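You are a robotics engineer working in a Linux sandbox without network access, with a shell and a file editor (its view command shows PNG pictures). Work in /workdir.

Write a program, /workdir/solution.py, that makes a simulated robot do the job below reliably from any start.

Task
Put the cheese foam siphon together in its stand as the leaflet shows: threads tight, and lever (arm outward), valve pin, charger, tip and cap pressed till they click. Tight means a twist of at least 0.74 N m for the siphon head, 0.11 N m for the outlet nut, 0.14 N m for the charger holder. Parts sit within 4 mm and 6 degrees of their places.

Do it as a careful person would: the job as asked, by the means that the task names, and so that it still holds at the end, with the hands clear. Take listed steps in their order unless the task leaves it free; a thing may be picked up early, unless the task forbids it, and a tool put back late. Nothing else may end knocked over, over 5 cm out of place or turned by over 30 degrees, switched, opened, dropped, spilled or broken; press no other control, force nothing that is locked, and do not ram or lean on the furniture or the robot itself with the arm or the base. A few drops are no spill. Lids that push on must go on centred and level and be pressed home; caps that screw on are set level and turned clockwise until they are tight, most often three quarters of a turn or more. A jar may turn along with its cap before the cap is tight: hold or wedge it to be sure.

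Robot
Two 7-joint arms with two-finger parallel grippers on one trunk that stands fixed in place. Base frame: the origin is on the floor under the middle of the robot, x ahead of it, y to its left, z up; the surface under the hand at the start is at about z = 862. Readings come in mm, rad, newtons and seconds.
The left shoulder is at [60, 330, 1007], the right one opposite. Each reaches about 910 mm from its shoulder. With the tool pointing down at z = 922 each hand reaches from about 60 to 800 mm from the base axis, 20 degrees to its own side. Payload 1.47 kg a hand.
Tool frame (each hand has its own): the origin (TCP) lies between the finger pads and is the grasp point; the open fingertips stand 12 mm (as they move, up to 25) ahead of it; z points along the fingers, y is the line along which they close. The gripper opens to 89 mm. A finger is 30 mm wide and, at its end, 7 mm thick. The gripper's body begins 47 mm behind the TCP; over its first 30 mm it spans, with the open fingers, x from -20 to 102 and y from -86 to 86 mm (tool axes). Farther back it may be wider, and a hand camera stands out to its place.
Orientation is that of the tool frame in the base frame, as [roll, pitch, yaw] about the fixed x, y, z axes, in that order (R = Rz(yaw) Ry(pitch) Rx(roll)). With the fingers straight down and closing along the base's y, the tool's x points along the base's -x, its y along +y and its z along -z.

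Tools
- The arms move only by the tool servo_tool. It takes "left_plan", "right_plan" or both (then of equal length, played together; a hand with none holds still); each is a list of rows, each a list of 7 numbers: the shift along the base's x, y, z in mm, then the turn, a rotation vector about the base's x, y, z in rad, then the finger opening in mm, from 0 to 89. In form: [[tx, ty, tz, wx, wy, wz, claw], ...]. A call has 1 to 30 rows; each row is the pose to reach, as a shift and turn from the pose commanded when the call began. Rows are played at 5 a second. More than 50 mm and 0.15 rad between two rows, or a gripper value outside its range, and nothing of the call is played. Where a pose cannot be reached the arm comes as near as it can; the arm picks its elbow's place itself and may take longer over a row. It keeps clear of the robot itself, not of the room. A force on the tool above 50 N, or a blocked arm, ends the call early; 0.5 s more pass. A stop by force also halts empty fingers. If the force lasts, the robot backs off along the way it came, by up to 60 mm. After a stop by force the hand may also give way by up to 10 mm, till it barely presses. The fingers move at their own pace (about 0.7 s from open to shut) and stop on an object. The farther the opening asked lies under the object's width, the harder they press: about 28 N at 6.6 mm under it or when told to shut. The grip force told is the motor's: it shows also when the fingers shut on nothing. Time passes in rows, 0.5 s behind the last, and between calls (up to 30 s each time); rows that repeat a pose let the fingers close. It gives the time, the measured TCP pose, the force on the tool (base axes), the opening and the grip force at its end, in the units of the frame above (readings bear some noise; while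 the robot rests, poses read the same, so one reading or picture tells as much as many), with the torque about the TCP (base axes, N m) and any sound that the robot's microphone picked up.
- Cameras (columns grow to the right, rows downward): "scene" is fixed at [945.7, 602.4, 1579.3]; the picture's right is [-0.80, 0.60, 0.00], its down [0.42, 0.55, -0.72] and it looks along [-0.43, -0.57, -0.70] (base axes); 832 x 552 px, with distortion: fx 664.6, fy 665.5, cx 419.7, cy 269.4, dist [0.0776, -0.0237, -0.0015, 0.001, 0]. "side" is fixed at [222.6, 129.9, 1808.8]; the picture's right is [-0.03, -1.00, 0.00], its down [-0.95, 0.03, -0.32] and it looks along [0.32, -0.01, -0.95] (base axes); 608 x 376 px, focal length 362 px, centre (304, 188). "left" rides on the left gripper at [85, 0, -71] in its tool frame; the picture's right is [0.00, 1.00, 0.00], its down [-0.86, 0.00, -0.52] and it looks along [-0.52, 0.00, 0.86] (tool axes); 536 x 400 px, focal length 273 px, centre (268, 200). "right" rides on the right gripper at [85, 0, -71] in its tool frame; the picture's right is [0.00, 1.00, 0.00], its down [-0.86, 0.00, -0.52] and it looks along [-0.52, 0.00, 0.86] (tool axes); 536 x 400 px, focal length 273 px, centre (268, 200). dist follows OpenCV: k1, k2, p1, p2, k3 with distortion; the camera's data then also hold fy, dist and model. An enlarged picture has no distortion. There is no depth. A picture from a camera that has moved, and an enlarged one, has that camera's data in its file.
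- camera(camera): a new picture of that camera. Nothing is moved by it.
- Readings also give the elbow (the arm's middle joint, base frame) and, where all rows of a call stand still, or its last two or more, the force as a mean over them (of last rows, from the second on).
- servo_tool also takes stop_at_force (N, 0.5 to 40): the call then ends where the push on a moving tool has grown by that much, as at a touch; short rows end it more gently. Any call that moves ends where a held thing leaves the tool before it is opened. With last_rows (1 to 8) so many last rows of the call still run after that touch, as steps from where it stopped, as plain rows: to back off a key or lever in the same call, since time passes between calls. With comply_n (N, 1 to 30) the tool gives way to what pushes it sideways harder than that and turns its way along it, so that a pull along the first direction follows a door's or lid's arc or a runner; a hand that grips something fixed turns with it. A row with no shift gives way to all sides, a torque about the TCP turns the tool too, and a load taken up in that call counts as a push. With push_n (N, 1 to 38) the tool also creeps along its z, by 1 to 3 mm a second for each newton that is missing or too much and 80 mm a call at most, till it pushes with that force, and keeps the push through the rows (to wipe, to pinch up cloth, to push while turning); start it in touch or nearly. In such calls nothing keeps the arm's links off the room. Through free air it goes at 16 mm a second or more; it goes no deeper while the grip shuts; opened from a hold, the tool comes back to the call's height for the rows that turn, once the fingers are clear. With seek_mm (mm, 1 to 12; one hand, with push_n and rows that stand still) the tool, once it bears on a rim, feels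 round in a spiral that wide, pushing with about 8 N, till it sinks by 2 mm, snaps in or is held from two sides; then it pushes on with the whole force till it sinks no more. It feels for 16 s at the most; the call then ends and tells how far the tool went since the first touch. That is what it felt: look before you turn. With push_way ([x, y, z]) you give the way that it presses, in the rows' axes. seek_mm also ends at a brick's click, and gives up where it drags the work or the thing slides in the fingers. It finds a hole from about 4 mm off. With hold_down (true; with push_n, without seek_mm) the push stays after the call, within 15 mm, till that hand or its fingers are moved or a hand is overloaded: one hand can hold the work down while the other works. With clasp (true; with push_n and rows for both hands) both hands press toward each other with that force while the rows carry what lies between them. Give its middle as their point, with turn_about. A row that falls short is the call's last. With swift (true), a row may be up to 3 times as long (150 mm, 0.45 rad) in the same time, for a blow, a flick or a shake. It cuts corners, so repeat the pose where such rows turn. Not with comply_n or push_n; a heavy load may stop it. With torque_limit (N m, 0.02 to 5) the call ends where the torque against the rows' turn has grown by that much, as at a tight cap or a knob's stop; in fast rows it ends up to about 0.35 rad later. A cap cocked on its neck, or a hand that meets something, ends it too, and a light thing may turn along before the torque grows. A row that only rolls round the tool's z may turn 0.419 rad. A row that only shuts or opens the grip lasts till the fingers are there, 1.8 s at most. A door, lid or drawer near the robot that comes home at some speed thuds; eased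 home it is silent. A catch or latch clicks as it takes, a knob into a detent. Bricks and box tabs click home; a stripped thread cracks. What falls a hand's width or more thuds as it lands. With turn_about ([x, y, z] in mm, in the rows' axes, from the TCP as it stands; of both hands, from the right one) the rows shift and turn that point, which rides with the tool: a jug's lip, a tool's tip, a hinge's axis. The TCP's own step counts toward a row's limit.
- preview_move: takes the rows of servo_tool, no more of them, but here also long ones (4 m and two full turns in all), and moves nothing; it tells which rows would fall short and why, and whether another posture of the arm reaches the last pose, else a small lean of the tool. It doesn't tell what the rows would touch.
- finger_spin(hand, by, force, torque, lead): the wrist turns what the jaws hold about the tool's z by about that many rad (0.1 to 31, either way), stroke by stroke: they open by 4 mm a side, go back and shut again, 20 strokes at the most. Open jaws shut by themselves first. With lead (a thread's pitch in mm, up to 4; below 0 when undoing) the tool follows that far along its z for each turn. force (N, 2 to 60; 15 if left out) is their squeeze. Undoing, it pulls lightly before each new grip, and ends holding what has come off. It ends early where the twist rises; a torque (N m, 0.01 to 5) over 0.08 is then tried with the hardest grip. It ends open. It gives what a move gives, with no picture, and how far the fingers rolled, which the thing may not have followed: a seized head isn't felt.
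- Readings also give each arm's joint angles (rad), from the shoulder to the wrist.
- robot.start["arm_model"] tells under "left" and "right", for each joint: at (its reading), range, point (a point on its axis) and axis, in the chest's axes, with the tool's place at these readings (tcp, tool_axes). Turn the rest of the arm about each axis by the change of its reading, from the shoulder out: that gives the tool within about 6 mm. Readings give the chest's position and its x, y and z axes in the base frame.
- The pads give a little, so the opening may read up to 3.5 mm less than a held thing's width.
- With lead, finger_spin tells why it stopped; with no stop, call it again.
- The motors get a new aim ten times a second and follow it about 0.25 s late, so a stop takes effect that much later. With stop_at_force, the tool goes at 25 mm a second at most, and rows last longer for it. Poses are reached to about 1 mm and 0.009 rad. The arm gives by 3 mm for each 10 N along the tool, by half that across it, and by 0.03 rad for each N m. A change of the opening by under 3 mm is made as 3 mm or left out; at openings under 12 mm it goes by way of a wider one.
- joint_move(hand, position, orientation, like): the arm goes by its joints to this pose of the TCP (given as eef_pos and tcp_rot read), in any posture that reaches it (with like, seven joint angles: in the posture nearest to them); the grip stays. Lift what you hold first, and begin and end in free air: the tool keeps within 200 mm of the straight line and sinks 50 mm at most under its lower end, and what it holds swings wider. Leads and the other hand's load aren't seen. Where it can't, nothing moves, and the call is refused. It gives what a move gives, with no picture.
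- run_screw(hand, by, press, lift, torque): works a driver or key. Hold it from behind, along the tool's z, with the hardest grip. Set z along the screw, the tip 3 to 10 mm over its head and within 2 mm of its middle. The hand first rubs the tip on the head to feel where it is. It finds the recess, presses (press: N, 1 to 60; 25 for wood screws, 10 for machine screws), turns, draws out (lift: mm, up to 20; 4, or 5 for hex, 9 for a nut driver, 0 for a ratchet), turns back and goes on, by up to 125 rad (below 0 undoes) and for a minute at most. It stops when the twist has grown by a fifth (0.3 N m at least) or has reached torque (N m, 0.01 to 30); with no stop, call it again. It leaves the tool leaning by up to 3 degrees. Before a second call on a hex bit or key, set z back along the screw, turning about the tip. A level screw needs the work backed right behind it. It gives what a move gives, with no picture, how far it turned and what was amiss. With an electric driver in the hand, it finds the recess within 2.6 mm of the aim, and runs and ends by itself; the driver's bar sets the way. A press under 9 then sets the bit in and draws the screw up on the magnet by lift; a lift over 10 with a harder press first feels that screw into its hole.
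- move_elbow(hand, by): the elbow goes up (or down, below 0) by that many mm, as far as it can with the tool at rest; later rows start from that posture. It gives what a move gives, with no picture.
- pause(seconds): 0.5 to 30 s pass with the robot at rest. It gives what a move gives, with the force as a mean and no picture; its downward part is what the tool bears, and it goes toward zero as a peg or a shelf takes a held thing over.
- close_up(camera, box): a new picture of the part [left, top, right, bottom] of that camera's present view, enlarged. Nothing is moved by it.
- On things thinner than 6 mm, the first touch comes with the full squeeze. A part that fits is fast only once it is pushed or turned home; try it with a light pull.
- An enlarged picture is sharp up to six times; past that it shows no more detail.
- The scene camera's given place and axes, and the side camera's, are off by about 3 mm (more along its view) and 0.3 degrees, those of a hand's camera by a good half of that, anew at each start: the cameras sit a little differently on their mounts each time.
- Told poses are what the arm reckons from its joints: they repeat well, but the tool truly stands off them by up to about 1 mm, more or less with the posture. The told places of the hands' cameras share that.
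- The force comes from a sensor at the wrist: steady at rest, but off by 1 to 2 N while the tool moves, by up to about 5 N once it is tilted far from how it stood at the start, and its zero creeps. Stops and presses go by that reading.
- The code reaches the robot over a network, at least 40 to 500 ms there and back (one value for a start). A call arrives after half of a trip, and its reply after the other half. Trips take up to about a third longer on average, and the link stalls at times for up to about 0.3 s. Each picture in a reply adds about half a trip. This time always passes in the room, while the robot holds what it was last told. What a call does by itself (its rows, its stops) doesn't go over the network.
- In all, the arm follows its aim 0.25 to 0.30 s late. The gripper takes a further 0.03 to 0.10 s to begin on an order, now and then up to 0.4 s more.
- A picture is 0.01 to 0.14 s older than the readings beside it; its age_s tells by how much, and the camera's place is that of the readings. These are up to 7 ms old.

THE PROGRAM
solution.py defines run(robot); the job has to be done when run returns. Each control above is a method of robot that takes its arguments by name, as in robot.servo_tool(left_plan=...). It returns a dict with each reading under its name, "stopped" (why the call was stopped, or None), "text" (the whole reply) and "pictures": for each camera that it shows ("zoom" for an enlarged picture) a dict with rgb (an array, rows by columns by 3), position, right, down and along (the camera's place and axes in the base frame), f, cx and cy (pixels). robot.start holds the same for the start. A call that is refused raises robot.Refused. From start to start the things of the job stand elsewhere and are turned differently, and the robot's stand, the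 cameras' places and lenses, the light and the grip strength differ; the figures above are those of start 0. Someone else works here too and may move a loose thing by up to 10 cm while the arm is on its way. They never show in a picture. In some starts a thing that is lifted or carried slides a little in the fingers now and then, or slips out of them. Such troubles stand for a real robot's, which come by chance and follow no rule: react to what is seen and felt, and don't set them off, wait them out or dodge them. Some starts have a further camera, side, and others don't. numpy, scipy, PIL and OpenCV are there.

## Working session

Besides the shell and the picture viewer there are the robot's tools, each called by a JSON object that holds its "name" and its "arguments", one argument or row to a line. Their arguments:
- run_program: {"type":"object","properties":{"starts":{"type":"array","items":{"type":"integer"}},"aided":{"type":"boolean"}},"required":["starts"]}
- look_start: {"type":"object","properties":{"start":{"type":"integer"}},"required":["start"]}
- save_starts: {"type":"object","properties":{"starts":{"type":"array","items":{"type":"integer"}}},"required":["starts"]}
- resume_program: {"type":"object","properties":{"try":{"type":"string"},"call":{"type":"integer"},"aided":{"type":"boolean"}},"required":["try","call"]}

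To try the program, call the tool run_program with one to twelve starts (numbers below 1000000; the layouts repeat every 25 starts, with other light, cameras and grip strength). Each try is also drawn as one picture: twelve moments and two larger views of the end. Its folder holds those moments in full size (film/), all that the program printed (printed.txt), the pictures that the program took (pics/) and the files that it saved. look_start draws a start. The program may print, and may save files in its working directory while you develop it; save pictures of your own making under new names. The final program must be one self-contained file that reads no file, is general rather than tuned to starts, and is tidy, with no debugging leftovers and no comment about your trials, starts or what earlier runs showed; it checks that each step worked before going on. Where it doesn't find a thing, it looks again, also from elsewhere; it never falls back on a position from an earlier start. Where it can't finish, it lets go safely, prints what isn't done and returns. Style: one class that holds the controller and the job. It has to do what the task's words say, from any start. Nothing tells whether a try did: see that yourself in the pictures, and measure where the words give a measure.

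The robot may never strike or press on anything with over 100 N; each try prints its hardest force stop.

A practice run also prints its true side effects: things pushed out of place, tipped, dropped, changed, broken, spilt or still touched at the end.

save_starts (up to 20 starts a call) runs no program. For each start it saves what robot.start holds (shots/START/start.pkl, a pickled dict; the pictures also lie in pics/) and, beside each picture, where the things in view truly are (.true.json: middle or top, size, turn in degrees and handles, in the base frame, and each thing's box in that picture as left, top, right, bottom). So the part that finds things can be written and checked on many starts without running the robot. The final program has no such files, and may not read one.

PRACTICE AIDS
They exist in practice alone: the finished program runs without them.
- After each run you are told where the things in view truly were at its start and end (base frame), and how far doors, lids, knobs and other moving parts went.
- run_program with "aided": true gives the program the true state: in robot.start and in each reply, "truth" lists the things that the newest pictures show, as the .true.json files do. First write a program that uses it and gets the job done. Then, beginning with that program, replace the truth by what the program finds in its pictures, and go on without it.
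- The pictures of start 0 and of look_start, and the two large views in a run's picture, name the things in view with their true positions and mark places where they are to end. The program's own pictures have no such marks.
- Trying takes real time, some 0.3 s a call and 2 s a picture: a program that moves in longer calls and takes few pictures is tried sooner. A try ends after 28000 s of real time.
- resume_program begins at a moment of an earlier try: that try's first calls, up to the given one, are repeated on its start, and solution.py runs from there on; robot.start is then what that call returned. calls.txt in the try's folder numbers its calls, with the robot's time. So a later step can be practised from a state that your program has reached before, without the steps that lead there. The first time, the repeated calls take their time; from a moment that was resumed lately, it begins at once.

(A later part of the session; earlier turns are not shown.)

{"name": "resume_program", "arguments": {
  "try": "080_start280",
  "call": 186,
  "aided": true
}}

```text
start 280: the program ran to its end; ended at 380 s after 33 calls; force stops 0; side effects: none; picture: runs/082_start280/film.png
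truly, at the start (base frame, mm): siphon stand middle [513.0, 6.0, 881.0], turned -142.0 degrees; siphon bottle middle [616.0, -84.0, 934.0], turned 100.0 degrees; neck sieve middle [394.0, 79.0, 871.0], turned -178.0 degrees; head gasket middle [734.0, 32.0, 867.0], turned 93.0 degrees; siphon head middle [792.0, 165.0, 884.0], turned -62.0 degrees; siphon lever middle [508.0, -236.0, 868.0], turned -56.0 degrees; brass valve pin middle [647.0, 32.0, 866.0], turned -172.0 degrees; outlet nut middle [685.0, 249.0, 873.0], turned 4.0 degrees; gas charger middle [318.0, -43.0, 871.0], turned 21.0 degrees; charger holder middle [394.0, -117.0, 875.0], turned -171.0 degrees; foam tip middle [558.0, 158.0, 871.0], turned 21.0 degrees; tip cap middle [614.0, 170.0, 871.0], turned -71.0 degrees; small drying block middle [453.0, -228.0, 878.0], turned -130.0 degrees
truly, at the end (base frame, mm): siphon stand middle [480.0, -26.0, 881.0], turned -141.0 degrees; siphon bottle middle [480.0, -26.0, 942.0], turned 113.0 degrees; neck sieve middle [480.0, -26.0, 1010.0], turned -177.0 degrees; head gasket middle [480.0, -27.0, 1018.0], turned 137.0 degrees; siphon head middle [792.0, 165.0, 884.0], turned -62.0 degrees; siphon lever middle [508.0, -236.0, 868.0], turned -56.0 degrees; brass valve pin middle [647.0, 32.0, 866.0], turned -172.0 degrees; outlet nut middle [685.0, 249.0, 873.0], turned 4.0 degrees; gas charger middle [318.0, -43.0, 871.0], turned 21.0 degrees; charger holder middle [394.0, -117.0, 875.0], turned -171.0 degrees; foam tip middle [558.0, 158.0, 871.0], turned 21.0 degrees; tip cap middle [614.0, 170.0, 871.0], turned -71.0 degrees; small drying block middle [453.0, -228.0, 878.0], turned -130.0 degrees
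13.0, 1023.0]
err [-0.3  2.6  1. ] tilt 0/0
real 43 s, in calls 40 s, cpu 4 s, pictures 53, 122 MB
```

```bash
cd /workdir && r=$(ls -d runs/08*_start280 | tail -1); grep -v " jm \|^ *$" $r/printed.txt | cut -c1-270
```

```text
===== gasket call 186 real 0
   measure gasket [49, 50] score 0.54 part moved [0.24 0.52 0.6 ] [ 0.04 -0.06 -0.04] siphon moved [-0.51 -0.05  0.19] [-0.] offset [ 1.41 -3.19 -4.41] [-0.18 -0.07  0.  ] err [-0.3  2.3  0.8] tilt 11/11 err [-0.3  2.   0.4] tilt 0/0 [0.5  0.58] [0.85 0.91]
  > sits gasket False FAILED 
      truth gasket [479.0, -24.0, 1022.0] yaw 139.0 tilt 11 [1012.0, 1033.0]
#197 t346 set_jaws<crown r 0,0,0 r0.00 c53 -> 367.2,-498.1,1156.7 F 0.4,-0.5,0 M 0.08,0.07,-0.02 w52.9 g0 (1s)
#200 t352 crown<settle_gasket r -0.1,1.2,-15.3 r0.00 c53 -> 479.5,-22.3,1064.1 F 0.2,-0.3,0.6 M 0.04,0.02,-0.01 w52.9 g0 (1s)
#202 t355 crown<settle_gasket r 0.2,-1.7,-30.1 r0.00 c53 stop=6 -> 479.6,-24.8,1033.4 F 0.7,-0.4,0.3 M 0.06,0.11,-0.01 w52.9 g0 (1s)
  > crown right 1.5707963267948966  
#203 t356 settle_gasket<install r 0,0,0 r0.00 c53 -> 479.5,-24.6,1033.9 F 0.3,-0.3,0.4 M 0.04,0.05,-0.01 w52.9 g0 (1s)
#204 t358 settle_gasket<install r 0,0,0 r0.00 c0 -> 479.7,-24.9,1033.9 F 0.6,-0.7,0.4 M 0.06,0.07,-0.01 w43.6 g28 (3s)
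#205 t359 settle_gasket<install r 0,0,0 r0.00 c53 -> 479.7,-24.8,1033.9 F 0.3,-0.5,0.4 M 0.06,0.05,-0.01 w53.3 g0 (2s)
#206 t362 settle_gasket<install r 0,0,0 r1.57 c53 -> 480.1,-24.7,1034.3 F 0.3,-0.1,0.1 M 0.02,0.04,0 w53.3 g0 (2s)
#207 t364 settle_gasket<install r 0,0,0 r0.00 c0 -> 480,-24.8,1034.2 F 0,-0.3,0.2 M 0.02,0.02,0 w43.6 g28 (3s)
#208 t365 settle_gasket<install r 0,0,0 r0.00 c53 -> 480,-24.8,1034.2 F 0.2,-0.1,0.3 M 0.02,0.03,-0.01 w53.3 g0 (2s)
#209 t366 settle_gasket<install r 0,0,45 r0.00 c53 -> 479.7,-24.7,1078.2 F 0.4,-0.1,0.1 M 0.01,0.05,-0.01 w53.3 g0 (1s)
   measure gasket [52, 53] score 0.54 part moved [ 0.19 -0.76  0.32] [0.   0.   0.01] siphon moved [0.08 0.53 0.02] [0.] offset [-0.08  1.27 -0.3 ] [-0. -0.  0.] err [-0.1  2.3  0.8] tilt 0/0 err [-0.2  2.6  0.5] tilt 0/0 [0.54 0.54] [0.88 0.88]
  > sits gasket True  
      truth gasket [480.0, -27.0, 1018.0] yaw 137.0 tilt 0 [1013.0, 1023.0]
  > install gasket True  
True
      truth bottle [480.0, -26.0, 942.0] yaw 113.0 tilt 0 [870.0, 1015.0]
      truth sieve [480.0, -26.0, 1010.0] yaw -177.0 tilt 0 [1001.0, 1019.0]
      truth gasket [480.0, -27.0, 1018.0] yaw 137.0 tilt 0 [1013.0, 1023.0]
err [-0.3  2.6  1. ] tilt 0/0
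real 43 s, in calls 40 s, cpu 4 s, pictures 53, 122 MB
```

```bash
cd /workdir && dev/mk && wc -l solution.py && awk 'length>120' solution.py | wc -l && python -m pyflakes solution.py; cp solution.py tmp/final_v10.py; rm -rf tmp/src_v10; cp -r src tmp/src_v10; grep -n "truth\|open(\|imwrite\|pickle" solution.py | head
```

```text
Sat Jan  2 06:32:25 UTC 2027
2224 solution.py
0
python3.13: No module named pyflakes
```

```bash
cd /workdir; python - <<'E'
import ast,re
s=open('solution.py').read()
t=ast.parse(s)
names=set()
for n in ast.walk(t):
    if isinstance(n,(ast.FunctionDef,ast.ClassDef)): names.add(n.name)
for n in t.body:
    if isinstance(n,ast.Assign):
        for x in n.targets:
            for y in ast.walk(x):
                if isinstance(y,ast.Name): names.add(y.id)
    if isinstance(n,(ast.Import,ast.ImportFrom)):
        for a in n.names: names.add((a.asname or a.name).split('.')[0])
for n in sorted(names):
    if len(re.findall(r'\b'+re.escape(n)+r'\b',s))<2: print('unused',n)
print([n.name for n in t.body if isinstance(n,(ast.ClassDef,ast.FunctionDef))])
E
tail -12 solution.py
```

```text
unused __init__
['unit', 'dot', 'size', 'heading', 'bearing', 'wrap', 'circle', 'grid', 'evenly', 'shift', 'turn', 'inverse', 'place', 'axis', 'carry', 'twist', 'angles', 'tip_ahead', 'lifted', 'upside_down', 'merit', 'hand_boxes', 'box_distance', 'box_corners', 'boxes_cut', 'profile_cut', 'displaced', 'SiphonAssembler', 'run']
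    def run(self):
        for step in (self.work, self.withdraw):
            try:
                step()
            except (self.robot.Refused, LookupError, ValueError) as trouble:
                print("Broken off:", repr(trouble))
        missing = [name for name in PARTS[1:] if name not in self.done]
        print("Not fitted: " + ", ".join(missing) if missing else "The siphon is put together.")


def run(robot):
    SiphonAssembler(robot).run()
```

{"name": "run_program", "arguments": {
  "starts": [292,294,296,297,298,299,300,301]
}}

```text
start 292: the program ran to its end; ended at 1175 s after 528 calls; force stops 0; side effects: none; picture: runs/083_start292/film.png
truly, at the start (base frame, mm): siphon stand middle [671.0, 95.0, 881.0], turned -130.0 degrees; siphon bottle middle [833.0, 158.0, 934.0], turned 92.0 degrees; neck sieve middle [460.0, 56.0, 871.0], turned 106.0 degrees; head gasket middle [655.0, 297.0, 867.0], turned 99.0 degrees; siphon head middle [770.0, 264.0, 884.0], turned -43.0 degrees; siphon lever middle [816.0, 58.0, 868.0], turned -50.0 degrees; brass valve pin middle [314.0, -59.0, 866.0], turned -18.0 degrees; outlet nut middle [595.0, 220.0, 873.0], turned -60.0 degrees; gas charger middle [501.0, -223.0, 876.0], turned -21.0 degrees; charger holder middle [427.0, -80.0, 875.0], turned -34.0 degrees; foam tip middle [569.0, 58.0, 871.0], turned 55.0 degrees; tip cap middle [634.0, -8.0, 871.0], turned -83.0 degrees; small drying block middle [554.0, -161.0, 878.0], turned -127.0 degrees
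truly, at the end (base frame, mm): siphon stand middle [440.0, -81.0, 881.0], turned -131.0 degrees; siphon bottle middle [439.0, -82.0, 942.0], turned -78.0 degrees; neck sieve middle [439.0, -83.0, 1010.0], turned 82.0 degrees; head gasket middle [439.0, -83.0, 1018.0], turned 55.0 degrees; siphon head middle [439.0, -82.0, 1025.0], turned 82.0 degrees; siphon lever middle [828.0, 64.0, 868.0], turned -35.0 degrees; brass valve pin middle [314.0, -59.0, 866.0], turned -18.0 degrees; outlet nut middle [595.0, 220.0, 873.0], turned -60.0 degrees; gas charger middle [501.0, -223.0, 876.0], turned -21.0 degrees; charger holder middle [507.0, 151.0, 875.0], turned 32.0 degrees; foam tip middle [400.0, 40.0, 872.0], turned -31.0 degrees; tip cap middle [344.0, -12.0, 871.0], turned -54.0 degrees
The head is tight at 0.84 N m.
Not fitted: lever, pin, nut, charger, holder, tip, cap

start 294: the program ran to its end; ended at 1420 s after 755 calls; force stops 0; side effects: none; picture: runs/083_start294/film.png
truly, at the start (base frame, mm): siphon stand middle [513.0, -29.0, 881.0], turned -137.0 degrees; siphon bottle middle [615.0, -105.0, 934.0], turned -2.0 degrees; neck sieve middle [602.0, 93.0, 871.0], turned 43.0 degrees; head gasket middle [523.0, 146.0, 867.0], turned -81.0 degrees; siphon head middle [671.0, 46.0, 884.0], turned 9.0 degrees; siphon lever middle [370.0, -230.0, 870.0], turned 45.0 degrees; brass valve pin middle [350.0, -143.0, 866.0], turned 93.0 degrees; outlet nut middle [414.0, 87.0, 873.0], turned -37.0 degrees; gas charger middle [559.0, -188.0, 871.0], turned 17.0 degrees; charger holder middle [285.0, -142.0, 875.0], turned -44.0 degrees; foam tip middle [433.0, -83.0, 871.0], turned -25.0 degrees; tip cap middle [374.0,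 -12.0, 871.0], turned 37.0 degrees; small drying block middle [427.0, -202.0, 878.0], turned -132.0 degrees
truly, at the end (base frame, mm): siphon stand middle [483.0, 30.0, 881.0], turned -137.0 degrees; siphon bottle middle [484.0, 30.0, 942.0], turned 122.0 degrees; neck sieve middle [484.0, 31.0, 1010.0], turned 122.0 degrees; head gasket middle [483.0, 31.0, 1018.0], turned 1.0 degrees; siphon head middle [484.0, 30.0, 1025.0], turned -62.0 degrees; siphon lever middle [453.0, 17.0, 1031.0], turned -61.0 degrees; brass valve pin middle [476.0, 45.0, 1050.0], turned -45.0 degrees; outlet nut middle [476.0, 45.0, 1057.0], turned -33.0 degrees; gas charger middle [491.0, 17.0, 1067.0], turned -64.0 degrees; charger holder middle [491.0, 17.0, 1074.0], turned -57.0 degrees; foam tip middle [476.0, 45.0, 1088.0], turned 105.0 degrees; tip cap middle [476.0, 45.0, 1104.0], turned -9.0 degrees; small drying block middle [427.0, -203.0, 878.0], turned -131.0 degrees
The gasket has slipped from the fingers.
The head is tight at 1.04 N m.
The lever is pressed home, with a click.
The pin is pressed home, with a click.
The nut is tight at 0.19 N m.
The charger is pressed home, with a click.
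The holder is tight at 0.24 N m.
The tip is pressed home, with a click.
The cap is pressed home, with a click.
The siphon is put together.

start 296: the program ran to its end; ended at 1502 s after 703 calls; force stops 0; side effects: none; picture: runs/083_start296/film.png
truly, at the start (base frame, mm): siphon stand middle [507.0, -14.0, 881.0], turned -98.0 degrees; siphon bottle middle [656.0, -68.0, 934.0], turned -100.0 degrees; neck sieve middle [728.0, 47.0, 871.0], turned -36.0 degrees; head gasket middle [700.0, 145.0, 867.0], turned 167.0 degrees; siphon head middle [584.0, 156.0, 884.0], turned -94.0 degrees; siphon lever middle [277.0, -214.0, 868.0], turned 178.0 degrees; brass valve pin middle [362.0, 33.0, 866.0], turned -134.0 degrees; outlet nut middle [351.0, -49.0, 873.0], turned 61.0 degrees; gas charger middle [354.0, -260.0, 876.0], turned 129.0 degrees; charger holder middle [549.0, -169.0, 875.0], turned 129.0 degrees; foam tip middle [381.0, -134.0, 871.0], turned 149.0 degrees; tip cap middle [486.0, 133.0, 871.0], turned -1.0 degrees; small drying block middle [438.0, -235.0, 878.0], turned -142.0 degrees
truly, at the end (base frame, mm): siphon stand middle [481.0, -31.0, 881.0], turned -98.0 degrees; siphon bottle middle [480.0, -31.0, 942.0], turned -53.0 degrees; neck sieve middle [480.0, -31.0, 1010.0], turned -34.0 degrees; head gasket middle [480.0, -31.0, 1018.0], turned 149.0 degrees; siphon head middle [480.0, -31.0, 1025.0], turned 75.0 degrees; siphon lever middle [512.0, -43.0, 1031.0], turned 76.0 degrees; brass valve pin middle [476.0, -48.0, 1050.0], turned -92.0 degrees; outlet nut middle [476.0, -48.0, 1057.0], turned 169.0 degrees; charger holder middle [484.0, -17.0, 1074.0], turned -98.0 degrees; foam tip middle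 [476.0, -48.0, 1088.0], turned -104.0 degrees; tip cap middle [476.0, -48.0, 1104.0], turned 46.0 degrees; small drying block middle [438.0, -235.0, 878.0], turned -142.0 degrees
The head is tight at 0.95 N m.
The lever is pressed home, with a click.
The pin is pressed home, with a click.
The nut is tight at 0.40 N m.
The charger is pressed home, with a click.
The holder is tight at 0.22 N m.
The tip is pressed home, with a click.
The cap is pressed home, with a click.
The siphon is put together.

start 297: the program ran to its end; ended at 519 s after 377 calls; force stops 0; side effects: none; picture: runs/083_start297/film.png
truly, at the start (base frame, mm): siphon stand middle [370.0, -23.0, 881.0], turned -65.0 degrees; siphon bottle middle [586.0, 79.0, 934.0], turned -129.0 degrees; neck sieve middle [733.0, 73.0, 871.0], turned -78.0 degrees; head gasket middle [522.0, 199.0, 867.0], turned -4.0 degrees; siphon head middle [732.0, 182.0, 884.0], turned -54.0 degrees; siphon lever middle [521.0, -238.0, 868.0], turned -171.0 degrees; brass valve pin middle [633.0, 190.0, 866.0], turned -90.0 degrees; outlet nut middle [632.0, 12.0, 873.0], turned -64.0 degrees; gas charger middle [466.0, -110.0, 871.0], turned 163.0 degrees; charger holder middle [540.0, -41.0, 875.0], turned 144.0 degrees; foam tip middle [620.0, -124.0, 871.0], turned 114.0 degrees; tip cap middle [655.0, -59.0, 871.0], turned -132.0 degrees; small drying block middle [476.0, -193.0, 878.0], turned -135.0 degrees
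truly, at the end (base frame, mm): siphon stand middle [370.0, -23.0, 881.0], turned -65.0 degrees; siphon bottle middle [370.0, -24.0, 942.0], turned -100.0 degrees; neck sieve middle [370.0, -24.0, 1010.0], turned -106.0 degrees; head gasket middle [370.0, -24.0, 1018.0], turned -43.0 degrees; siphon head middle [757.0, 282.0, 880.0], turned -48.0 degrees; siphon lever middle [521.0, -238.0, 868.0], turned -171.0 degrees; brass valve pin middle [633.0, 190.0, 866.0], turned -90.0 degrees; outlet nut middle [632.0, 12.0, 873.0], turned -64.0 degrees; gas charger middle [466.0, -110.0, 871.0], turned 163.0 degrees; charger holder middle [540.0, -41.0, 875.0], turned 144.0 degrees; foam tip middle [620.0, -124.0, 871.0], turned 114.0 degrees; tip cap middle [655.0, -59.0, 871.0], turned -132.0 degrees; small drying block middle [476.0, -193.0, 878.0], turned -135.0 degrees
The head has slipped from the fingers.
Not fitted: head, lever, pin, nut, charger, holder, tip, cap

start 298: the program ran to its end; ended at 1273 s after 706 calls; force stops 0; side effects: none; picture: runs/083_start298/film.png
truly, at the start (base frame, mm): siphon stand middle [501.0, -28.0, 881.0], turned 133.0 degrees; siphon bottle middle [628.0, 82.0, 934.0], turned -43.0 degrees; neck sieve middle [686.0, 159.0, 871.0], turned 57.0 degrees; head gasket middle [622.0, 203.0, 867.0], turned 153.0 degrees; siphon head middle [658.0, -41.0, 884.0], turned 116.0 degrees; siphon lever middle [341.0, -37.0, 868.0], turned -81.0 degrees; brass valve pin middle [493.0, 152.0, 866.0], turned 10.0 degrees; outlet nut middle [385.0, -70.0, 873.0], turned -94.0 degrees; gas charger middle [528.0, -145.0, 871.0], turned 112.0 degrees; charger holder middle [359.0, -232.0, 875.0], turned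 -166.0 degrees; foam tip middle [296.0, -198.0, 871.0], turned 32.0 degrees; tip cap middle [306.0, -92.0, 871.0], turned -32.0 degrees; small drying block middle [525.0, -212.0, 878.0], turned -132.0 degrees
truly, at the end (base frame, mm): siphon stand middle [501.0, -28.0, 881.0], turned 133.0 degrees; siphon bottle middle [501.0, -28.0, 942.0], turned -47.0 degrees; neck sieve middle [500.0, -28.0, 1010.0], turned 10.0 degrees; head gasket middle [501.0, -28.0, 1018.0], turned 102.0 degrees; siphon head middle [501.0, -28.0, 1025.0], turned -68.0 degrees; siphon lever middle [469.0, -37.0, 1031.0], turned -69.0 degrees; brass valve pin middle [495.0, -12.0, 1050.0], turned 75.0 degrees; outlet nut middle [495.0, -12.0, 1057.0], turned 154.0 degrees; gas charger middle [506.0, -42.0, 1067.0], turned -74.0 degrees; charger holder middle [506.0, -41.0, 1074.0], turned -90.0 degrees; foam tip middle [495.0, -12.0, 1088.0], turned 111.0 degrees; tip cap middle [495.0, -12.0, 1104.0], turned 51.0 degrees; small drying block middle [525.0, -212.0, 878.0], turned -132.0 degrees
The head is tight at 0.99 N m.
The lever is pressed home, with a click.
The pin is pressed home, with a click.
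The nut is tight at 0.29 N m.
The charger is pressed home, with a click.
The holder is tight at 0.22 N m.
The tip is pressed home, with a click.
The cap is pressed home, with a click.
The siphon is put together.

start 299: the program ran to its end; ended at 1270 s after 751 calls; force stops 0; side effects: none; picture: runs/083_start299/film.png
truly, at the start (base frame, mm): siphon stand middle [409.0, -77.0, 881.0], turned -134.0 degrees; siphon bottle middle [620.0, -8.0, 934.0], turned -131.0 degrees; neck sieve middle [738.0, 277.0, 871.0], turned 53.0 degrees; head gasket middle [639.0, 241.0, 867.0], turned -62.0 degrees; siphon head middle [476.0, 42.0, 884.0], turned -75.0 degrees; siphon lever middle [493.0, -141.0, 873.0], turned -129.0 degrees; brass valve pin middle [500.0, -31.0, 866.0], turned -28.0 degrees; outlet nut middle [773.0, 95.0, 873.0], turned -67.0 degrees; gas charger middle [414.0, -218.0, 871.0], turned 114.0 degrees; charger holder middle [530.0, -240.0, 875.0], turned 66.0 degrees; foam tip middle [350.0, -176.0, 871.0], turned -170.0 degrees; tip cap middle [535.0, 82.0, 871.0], turned 109.0 degrees; small drying block middle [526.0, -126.0, 878.0], turned -140.0 degrees
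truly, at the end (base frame, mm): siphon stand middle [410.0, -77.0, 881.0], turned -134.0 degrees; siphon bottle middle [411.0, -77.0, 942.0], turned -111.0 degrees; neck sieve middle [410.0, -78.0, 1010.0], turned -1.0 degrees; head gasket middle [409.0, -78.0, 1018.0], turned -115.0 degrees; siphon head middle [411.0, -77.0, 1025.0], turned 93.0 degrees; siphon lever middle [444.0, -78.0, 1031.0], turned 93.0 degrees; brass valve pin middle [412.0, -94.0, 1050.0], turned -79.0 degrees; outlet nut middle [412.0, -94.0, 1057.0], turned -44.0 degrees; gas charger middle [410.0, -62.0, 1067.0], turned -89.0 degrees; charger holder middle [410.0, -62.0, 1074.0], turned -67.0 degrees; foam tip middle [412.0, -94.0, 1088.0], turned -85.0 degrees; tip cap middle [412.0, -94.0, 1104.0], turned -129.0 degrees
The head is tight at 0.89 N m.
The lever is pressed home, with a click.
The pin is pressed home, with a click.
The nut is tight at 0.25 N m.
The charger is pressed home, with a click.
The holder is tight at 0.25 N m.
The tip is pressed home, with a click.
The cap is pressed home, with a click.
The siphon is put together.

start 300: the program ran to its end; ended at 1338 s after 774 calls; force stops 0; side effects: none; picture: runs/083_start300/film.png
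truly, at the start (base frame, mm): siphon stand middle [494.0, 105.0, 881.0], turned 10.0 degrees; siphon bottle middle [791.0, 278.0, 934.0], turned -74.0 degrees; neck sieve middle [822.0, 172.0, 871.0], turned -28.0 degrees; head gasket middle [695.0, 217.0, 867.0], turned 59.0 degrees; siphon head middle [656.0, 135.0, 884.0], turned 135.0 degrees; siphon lever middle [633.0, -83.0, 868.0], turned 147.0 degrees; brass valve pin middle [491.0, -64.0, 866.0], turned 75.0 degrees; outlet nut middle [614.0, -33.0, 873.0], turned 93.0 degrees; gas charger middle [306.0, -104.0, 871.0], turned 146.0 degrees; charger holder middle [338.0, -17.0, 875.0], turned 37.0 degrees; foam tip middle [406.0, -157.0, 871.0], turned 119.0 degrees; tip cap middle [388.0, -70.0, 871.0], turned 2.0 degrees; small drying block middle [511.0, -158.0, 878.0], turned -135.0 degrees
truly, at the end (base frame, mm): siphon stand middle [494.0, 105.0, 881.0], turned 10.0 degrees; siphon bottle middle [494.0, 105.0, 942.0], turned -41.0 degrees; neck sieve middle [493.0, 104.0, 1010.0], turned 42.0 degrees; head gasket middle [494.0, 104.0, 1018.0], turned 123.0 degrees; siphon head middle [494.0, 105.0, 1025.0], turned 30.0 degrees; siphon lever middle [508.0, 74.0, 1031.0], turned 31.0 degrees; brass valve pin middle [479.0, 96.0, 1050.0], turned 105.0 degrees; outlet nut middle [479.0, 96.0, 1057.0], turned -147.0 degrees; gas charger middle [507.0, 112.0, 1067.0], turned -57.0 degrees; charger holder middle [507.0, 112.0, 1074.0], turned 65.0 degrees; foam tip middle [479.0, 96.0, 1088.0], turned 63.0 degrees; tip cap middle [479.0, 96.0, 1104.0], turned 105.0 degrees
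The head is tight at 0.99 N m.
The lever is pressed home, with a click.
The pin is pressed home, with a click.
The nut is tight at 0.20 N m.
The charger is pressed home, with a click.
The holder is tight at 0.22 N m.
The tip is pressed home, with a click.
The cap is pressed home, with a click.
The siphon is put together.

start 301: the program ran to its end; ended at 1386 s after 811 calls; force stops 0; side effects: none; picture: runs/083_start301/film.png
truly, at the start (base frame, mm): siphon stand middle [523.0, -28.0, 881.0], turned -135.0 degrees; siphon bottle middle [590.0, -129.0, 934.0], turned 140.0 degrees; neck sieve middle [671.0, 19.0, 871.0], turned -21.0 degrees; head gasket middle [570.0, 215.0, 867.0], turned 143.0 degrees; siphon head middle [754.0, 66.0, 884.0], turned 24.0 degrees; siphon lever middle [253.0, -174.0, 868.0], turned 90.0 degrees; brass valve pin middle [310.0, -59.0, 866.0], turned 68.0 degrees; outlet nut middle [449.0, 38.0, 873.0], turned 1.0 degrees; gas charger middle [638.0, -57.0, 871.0], turned 71.0 degrees; charger holder middle [308.0, -282.0, 875.0], turned 134.0 degrees; foam tip middle [329.0, -119.0, 871.0], turned -144.0 degrees; tip cap middle [385.0, 50.0, 871.0], turned 79.0 degrees; small drying block middle [441.0, -228.0, 878.0], turned -135.0 degrees; leaflet middle [704.0, -309.0, 983.0], turned -141.0 degrees
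truly, at the end (base frame, mm): siphon stand middle [493.0, -47.0, 881.0], turned -134.0 degrees; siphon bottle middle [493.0, -48.0, 942.0], turned -94.0 degrees; neck sieve middle [493.0, -47.0, 1010.0], turned 77.0 degrees; head gasket middle [494.0, -47.0, 1018.0], turned -141.0 degrees; siphon head middle [493.0, -48.0, 1025.0], turned -88.0 degrees; siphon lever middle [460.0, -46.0, 1031.0], turned -87.0 degrees; brass valve pin middle [493.0, -31.0, 1050.0], turned -87.0 degrees; outlet nut middle [493.0, -31.0, 1057.0], turned -42.0 degrees; gas charger middle [494.0, -63.0, 1067.0], turned -100.0 degrees; charger holder middle [494.0, -63.0, 1074.0], turned -112.0 degrees; foam tip middle [493.0, -31.0, 1088.0], turned 92.0 degrees; tip cap middle [493.0, -31.0, 1104.0], turned -42.0 degrees; small drying block middle [441.0, -228.0, 878.0], turned -135.0 degrees; leaflet middle [704.0, -309.0, 983.0], turned -141.0 degrees
The gasket has slipped from the fingers.
The head is tight at 1.02 N m.
The lever has slipped from the fingers.
The lever is pressed home, with a click.
The pin is pressed home, with a click.
The nut is tight at 0.20 N m.
The charger is pressed home, with a click.
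The holder is tight at 0.22 N m.
The tip is pressed home, with a click.
The cap is pressed home, with a click.
The siphon is put together.
```

```bash
cd /workdir; cat runs/083_start292/printed.txt; wc -l runs/083_start292/calls.txt; tail -130 runs/083_start292/calls.txt | cut -c1-170
```

```text
The head is tight at 0.84 N m.
Not fitted: lever, pin, nut, charger, holder, tip, cap
528 runs/083_start292/calls.txt
399 821.0 s close_up
400 821.5 s close_up
401 822.1 s close_up
402 822.8 s close_up
403 823.5 s close_up
404 824.1 s close_up
405 854.6 s close_up
406 855.2 s close_up
407 855.9 s close_up
408 856.5 s close_up
409 857.3 s close_up
410 857.9 s close_up
411 888.4 s close_up
412 889.0 s close_up
413 889.8 s close_up
414 890.3 s close_up
415 891.0 s close_up
416 891.6 s close_up
417 893.8 s joint_move
418 897.0 s joint_move
419 897.4 s close_up
420 900.7 s joint_move
421 901.1 s close_up
422 905.9 s joint_move
423 906.3 s close_up
424 906.8 s close_up
425 907.4 s close_up
426 907.9 s close_up
427 910.1 s joint_move
428 911.9 s joint_move
429 912.2 s close_up
430 912.7 s close_up
431 913.2 s close_up
432 913.8 s close_up
433 916.9 s close_up
434 917.7 s close_up
435 918.5 s close_up
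436 919.3 s close_up
437 920.1 s close_up
438 920.9 s close_up
439 927.7 s close_up
440 928.4 s close_up
441 929.0 s close_up
442 929.8 s close_up
443 930.5 s close_up
444 931.2 s close_up
445 961.7 s close_up
446 962.5 s close_up
447 963.4 s close_up
448 964.2 s close_up
449 965.0 s close_up
450 965.8 s close_up
451 996.3 s close_up
452 996.9 s close_up
453 997.5 s close_up
454 998.1 s close_up
455 999.0 s close_up
456 999.6 s close_up
457 1001.9 s joint_move
458 1003.7 s joint_move
459 1006.2 s joint_move
460 1006.5 s close_up
461 1011.0 s joint_move
462 1011.4 s close_up
463 1011.9 s close_up
464 1012.4 s close_up
465 1013.0 s close_up
466 1017.2 s close_up
467 1017.8 s close_up
468 1018.4 s close_up
469 1019.0 s close_up
470 1019.7 s close_up
471 1020.3 s close_up
472 1023.9 s close_up
473 1024.5 s close_up
474 1025.2 s close_up
475 1025.8 s close_up
476 1026.4 s close_up
477 1027.1 s close_up
478 1057.7 s close_up
479 1058.5 s close_up
480 1059.1 s close_up
481 1059.8 s close_up
482 1060.5 s close_up
483 1061.2 s close_up
484 1091.7 s close_up
485 1092.5 s close_up
486 1093.3 s close_up
487 1094.2 s close_up
488 1094.9 s close_up
489 1095.9 s close_up
490 1098.6 s joint_move
491 1099.0 s close_up
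492 1101.8 s joint_move
493 1103.5 s joint_move
494 1106.4 s joint_move
495 1106.8 s close_up
496 1109.2 s joint_move
497 1111.6 s joint_move
498 1112.0 s close_up
499 1112.5 s close_up
500 1113.0 s close_up
501 1113.6 s close_up
502 1115.6 s close_up
503 1116.3 s close_up
504 1117.0 s close_up
505 1117.8 s close_up
506 1118.5 s close_up
507 1119.2 s close_up
508 1120.2 s close_up
509 1120.9 s close_up
510 1121.6 s close_up
511 1122.4 s close_up
512 1123.1 s close_up
513 1123.8 s close_up
514 1153.8 s close_up
515 1154.7 s close_up
516 1155.5 s close_up
517 1156.2 s close_up
518 1157.1 s close_up
519 1157.8 s close_up
520 1160.1 s close_up
521 1161.1 s close_up
522 1162.1 s close_up
523 1163.0 s close_up
524 1166.1 s joint_move
525 1167.7 s joint_move
526 1168.0 s close_up
527 1172.7 s joint_move
528 1174.3 s joint_move
```

View /workdir/runs/083_start292/film.png

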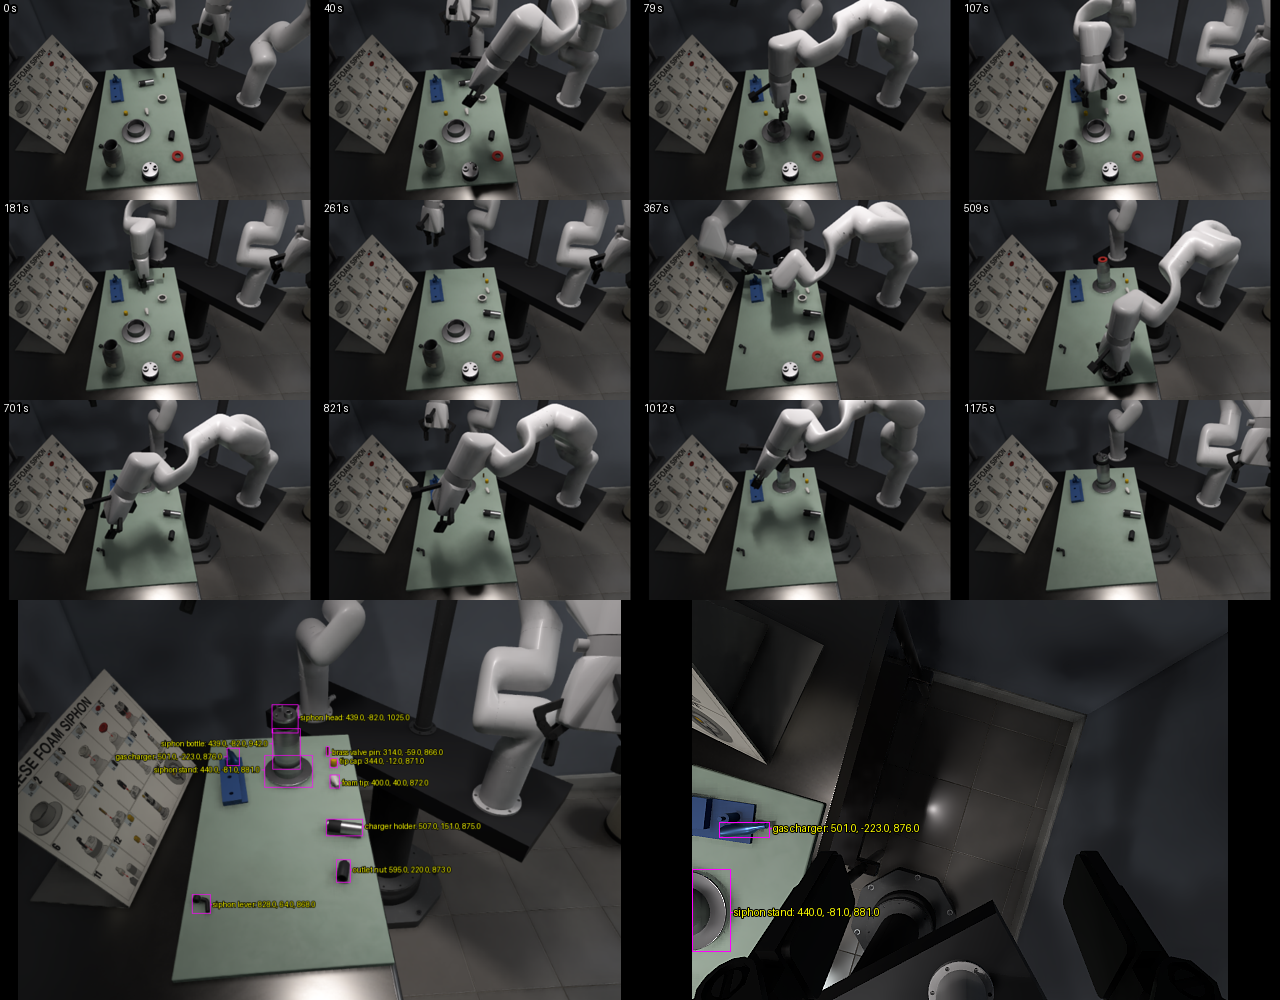

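View /workdir/runs/083_start297/film.png

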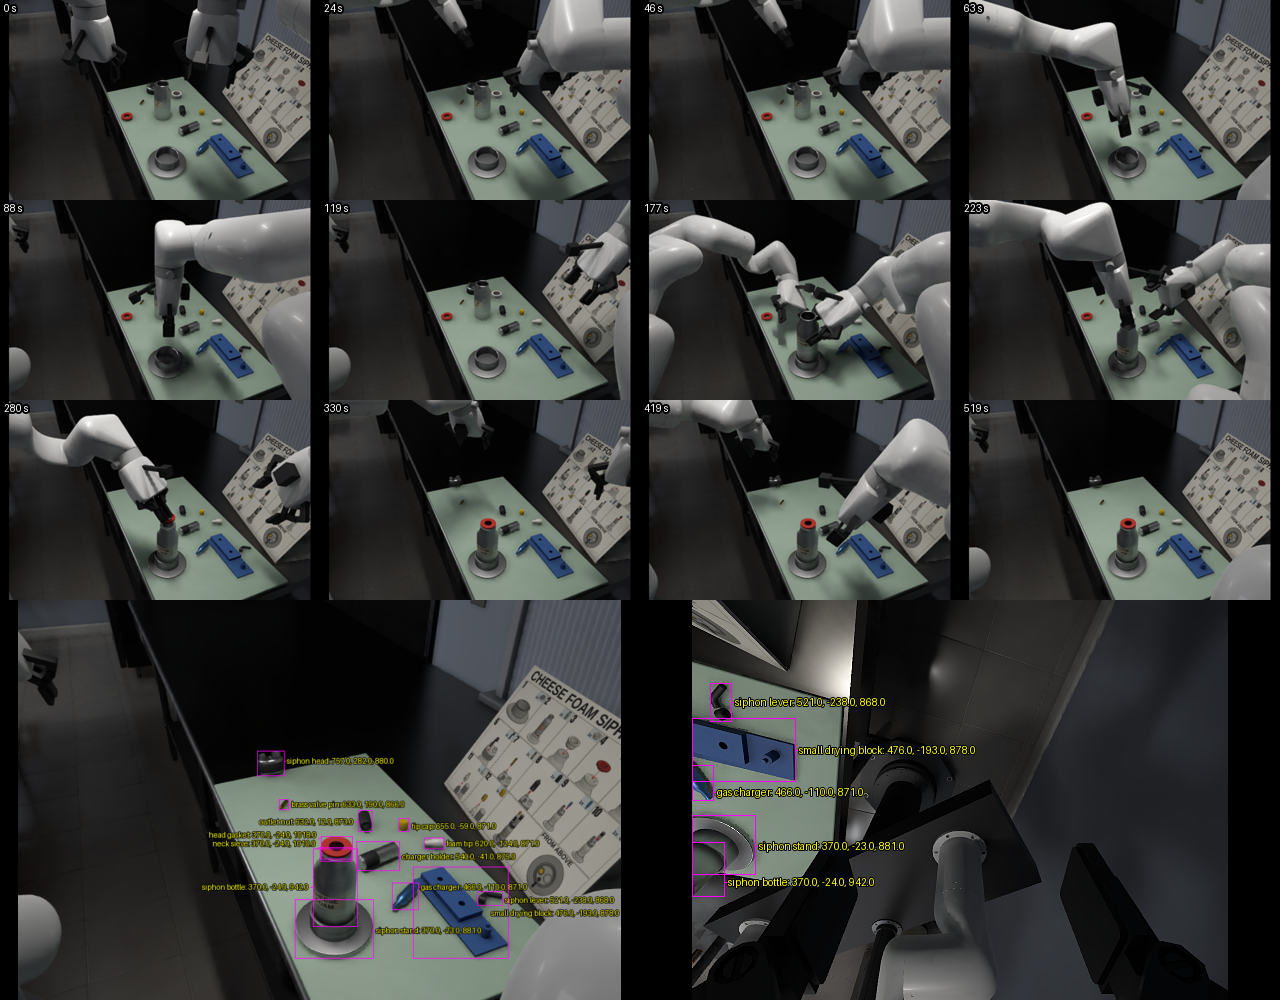

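```bash
cd /workdir && cat dev/mk; ls src dev; wc -l src/*; cat src/9_run.py; sed -n 330,400p runs/083_start292/calls.txt | cut -c1-150 | awk '{printf "%s | ", $0} END{print ""}'
```

```text
#!/bin/bash
# mk [experiment [run call]]: build solution.py (with dev hooks if an experiment is named; with the saved state of run at call)
cd /workdir; cat src/*.py > dev/sol.py
if [ -n "$1" ]; then cat dev/sol.py dev/hook.py dev/$1.py > solution.py; else cp dev/sol.py solution.py; fi
if [ -n "$2" ]; then python3 -c "
import pickle,base64,zlib
print('SNAP=%r'%base64.b64encode(zlib.compress(pickle.load(open('runs/$2/snaps.pkl','rb'))[$3])))" >> solution.py; fi
cat dev/sol.py dev/hook.py > dev/soldev.py
python3 -m py_compile solution.py && date
dev:
audit.py
auditall
brief
dry.py
dryall
e1.py
e10.py
e11.py
e12.py
e13.py
e2.py
e3.py
e4.py
e5.py
e6.py
e7.py
e8.py
e9.py
ed.py
expo.py
hook.py
lib0.py
log
mk
mont.py
off.py
picks.py
probe.py
probe2.py
rect.py
seq.py
show.py
sol.py
soldev.py
span
stub_amp.py
stub_common.py
stub_cycle.py
stub_gasket.py
stub_open.py
stub_state.py
stub_wall.py
t202.py
t202b.py
t202c.py
t209.py
t212.py
t239.py
t24.py
t24b.py
t24c.py
t6.py
t_263.py
t_287.py
t_all.py
t_col.py
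t_edge.py
t_far.py
t_fing.py
t_fit.py
t_flip.py
t_flip2.py
t_guess.py
t_jm.py
t_lev.py
t_meas.py
t_meas2.py
t_mount.py
t_odd.py
t_odd2.py
t_over.py
t_plan.py
t_ref.py
t_rz.py
t_sits.py
t_wall.py
torq
yaws.py

src:
0_head.py
1_init.py
2_plan.py
3_see.py
4_fit.py
5_find.py
6_take.py
7_set.py
8_fasten.py
9_run.py
   309 src/0_head.py
    66 src/1_init.py
   331 src/2_plan.py
   124 src/3_see.py
   174 src/4_fit.py
   330 src/5_find.py
   316 src/6_take.py
   256 src/7_set.py
   197 src/8_fasten.py
   121 src/9_run.py
  2224 total
    # ------------------------------------------------------------------ the job

    def choose_site(self):
        """Choose the stand's place: where it is, unless a hand can't work on the siphon from above there."""
        here = place(self.poses["stand"])
        spots = np.r_[[here], self.mat_spots(10, -50)]
        lanes = np.linspace(here, spots, 7)[1:]
        near, far = self.spans(spots)
        costs = (np.maximum(near - EASY_REACH, 0) / 8 + np.maximum(370 - near, 0) / 30 + np.maximum(far - 600, 0) / 50
                 + size(spots - here) / 250 + np.maximum(130 - self.mat_margin(spots), 0) / 40)
        for name, pose in self.poses.items():
            gaps = np.array([self.gaps(points, name, pose)[0].min(1) - STAND_RADIUS for points in lanes])
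            if name != "stand":
                costs += np.clip(1 - gaps[-1] / 50, 0, 1) + (gaps.min(0) < 8) * (0.5 if name in PARTS else 99)
        best = 0 if near[0] < EASY_REACH + 25 and far[0] < 720 else np.argmin(costs)
        self.site, self.lane = (spots[best], lanes[:, best]) if size(spots[best] - here) > 15 else (here, [])

    def in_the_way(self, name, margin):
        """Whether a part lies this near to the stand's lane, or would be hard to take from beside the siphon."""
        if len(self.lane) and self.gaps(self.lane, name, self.poses[name])[0].min() < STAND_RADIUS + margin:
            return True
        if name == "bottle":
            return False
        self.poses["siphon"] = shift(self.site)
        cost = self.plan_pick(name, self.ways_down)[0]
        del self.poses["siphon"]
        return cost > EASY_PICK and cost > self.plan_pick(name, self.ways_down)[0] + 2

    def move_stand(self):
        """Carry the heavy stand along its lane, just clear of the mat; tells whether there was room to try."""
        tools, _, costs, _ = self.grips("stand", self.poses["stand"])
        way = self.site - place(self.poses["stand"])
        routes = shift(np.outer((0, 0, 0.33, 0.67, 1, 1), way)) @ tools[:, None] @ shift(0, 0, (-55, 0, 0, 0, 0, -45))
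        plans = [(*plan, hand) for hand in HANDS
                 for plan in self.foresee(hand, routes, ("stand",), costs=costs, opening=89, room=3)[:1]]
        if not plans:
            return False
        _, index, _, hand = min(plans)
        if self.pick("stand", hand, index, 16):
            self.nudge(hand, (self.site - place(self.scene()["stand"])) * (X + Y), pace=5, stop_at_force=10)
            self.nudge(hand, -20 * Z, pace=1.5, stop_at_force=12)
            self.let_go(hand)
            if not self.examine("stand", shift(*place(self.poses["stand"])[:2], MAT_Z)):
                del self.poses["stand"]
        return True

    def prepare(self):
        """Find everything, and give the stand a clear place within reach; tells whether the work can begin."""
        if not self.find_mat([self.develop(camera, self.lenses[camera]) for camera in ("scene", *HANDS)]):
            return False
        self.find_leaflet()
        self.hunt(SEARCH_ORDER)
        for hand in HANDS:
            if self.locate("stand"):
                self.park(OTHER[hand])
                self.calibrate(hand)
        margin = 8
        for attempt in range(8):
            if not self.locate("stand"):
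                return False
            self.choose_site()
            for name in PARTS[1:]:
                if ((len(self.lane) or not attempt) and name in self.poses and self.locate(name)
                        and self.in_the_way(name, margin)):
                    self.relay(name)
            if not len(self.lane):
                break
            margin += 0 if self.move_stand() else 20
        self.built, self.done, self.lane = ["stand"], ["stand"], []
        return self.locate("stand")

    def fasten(self, name):
        """Make a part fast in the way that it needs; tells whether it is."""
        if name in TIGHT:
            return self.screw(name)
        return name not in CLICKING or (name != "lever" or self.point_lever()) and self.press(name)

    def install(self, name):
        """Fetch a part, set it in, make it fast and check it; tells whether all that worked."""
        for _ in range(6):
            if name not in self.built:
                hand = self.fetch(name)
                if hand is None and name in self.poses and self.look_elsewhere(name):
                    continue
                if hand is None and (name in self.scene() or not self.fell_in(name)):
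                    return False
                if hand and not self.set_in(hand):
                    continue
            fast = self.fasten(name)
            if name in self.built and self.sits(name) and fast:
                return True
            if name in self.built and name == "gasket":
                self.settle_gasket()
        return False

    def withdraw(self):
        """Lay down or let go of what the hands still hold, and take them clear."""
        for hand in HANDS:
            if self.holds(hand):
                self.put_down(hand)
            elif self.opening(hand) > 3 and self.state[hand + "_grasp_force"] > 5:
                self.let_go(hand)
        for hand in HANDS:
            self.park(hand)

    def work(self):
        if self.prepare():
            self.done.extend(itertools.takewhile(self.install, PARTS[1:]))

    def run(self):
        for step in (self.work, self.withdraw):
            try:
                step()
            except (self.robot.Refused, LookupError, ValueError) as trouble:
                print("Broken off:", repr(trouble))
        missing = [name for name in PARTS[1:] if name not in self.done]
        print("Not fitted: " + ", ".join(missing) if missing else "The siphon is put together.")


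def run(robot):
    SiphonAssembler(robot).run()
330 672.9 s servo_tool | 331 674.9 s joint_move | 332 675.2 s close_up | 333 677.9 s servo_tool | 334 680.8 s joint_move | 335 683.4 s joint_move | 336 683.7 s close_up | 337 686.2 s servo_tool | 338 688.3 s servo_tool | 339 689.9 s servo_tool | 340 691.4 s servo_tool | 341 692.6 s servo_tool | 342 694.0 s servo_tool | 343 695.5 s servo_tool | 344 698.3 s joint_move | 345 700.8 s joint_move | 346 701.2 s close_up | 347 710.0 s joint_move | 348 710.4 s close_up | 349 710.9 s close_up | 350 711.5 s close_up | 351 712.1 s close_up | 352 713.6 s servo_tool | 353 716.2 s joint_move | 354 717.9 s joint_move | 355 718.2 s close_up | 356 718.8 s close_up | 357 719.3 s close_up | 358 719.9 s close_up | 359 725.0 s close_up | 360 725.6 s close_up | 361 726.4 s close_up | 362 727.1 s close_up | 363 727.6 s close_up | 364 728.2 s close_up | 365 738.0 s close_up | 366 738.8 s close_up | 367 739.5 s close_up | 368 740.3 s close_up | 369 741.0 s close_up | 370 741.7 s close_up | 371 772.2 s close_up | 372 772.8 s close_up | 373 773.4 s close_up | 374 774.0 s close_up | 375 774.6 s close_up | 376 775.4 s close_up | 377 778.5 s joint_move | 378 780.3 s joint_move | 379 782.3 s joint_move | 380 782.8 s close_up | 381 787.9 s joint_move | 382 788.2 s close_up | 383 795.4 s joint_move | 384 795.7 s close_up | 385 796.3 s close_up | 386 796.9 s close_up | 387 797.5 s close_up | 388 799.8 s joint_move | 389 800.2 s close_up | 390 800.9 s close_up | 391 801.4 s close_up | 392 802.0 s close_up | 393 806.7 s close_up | 394 807.2 s close_up | 395 807.9 s close_up | 396 808.4 s close_up | 397 809.1 s close_up | 398 809.7 s close_up | 399 821.0 s close_up | 400 821.5 s close_up | 
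```

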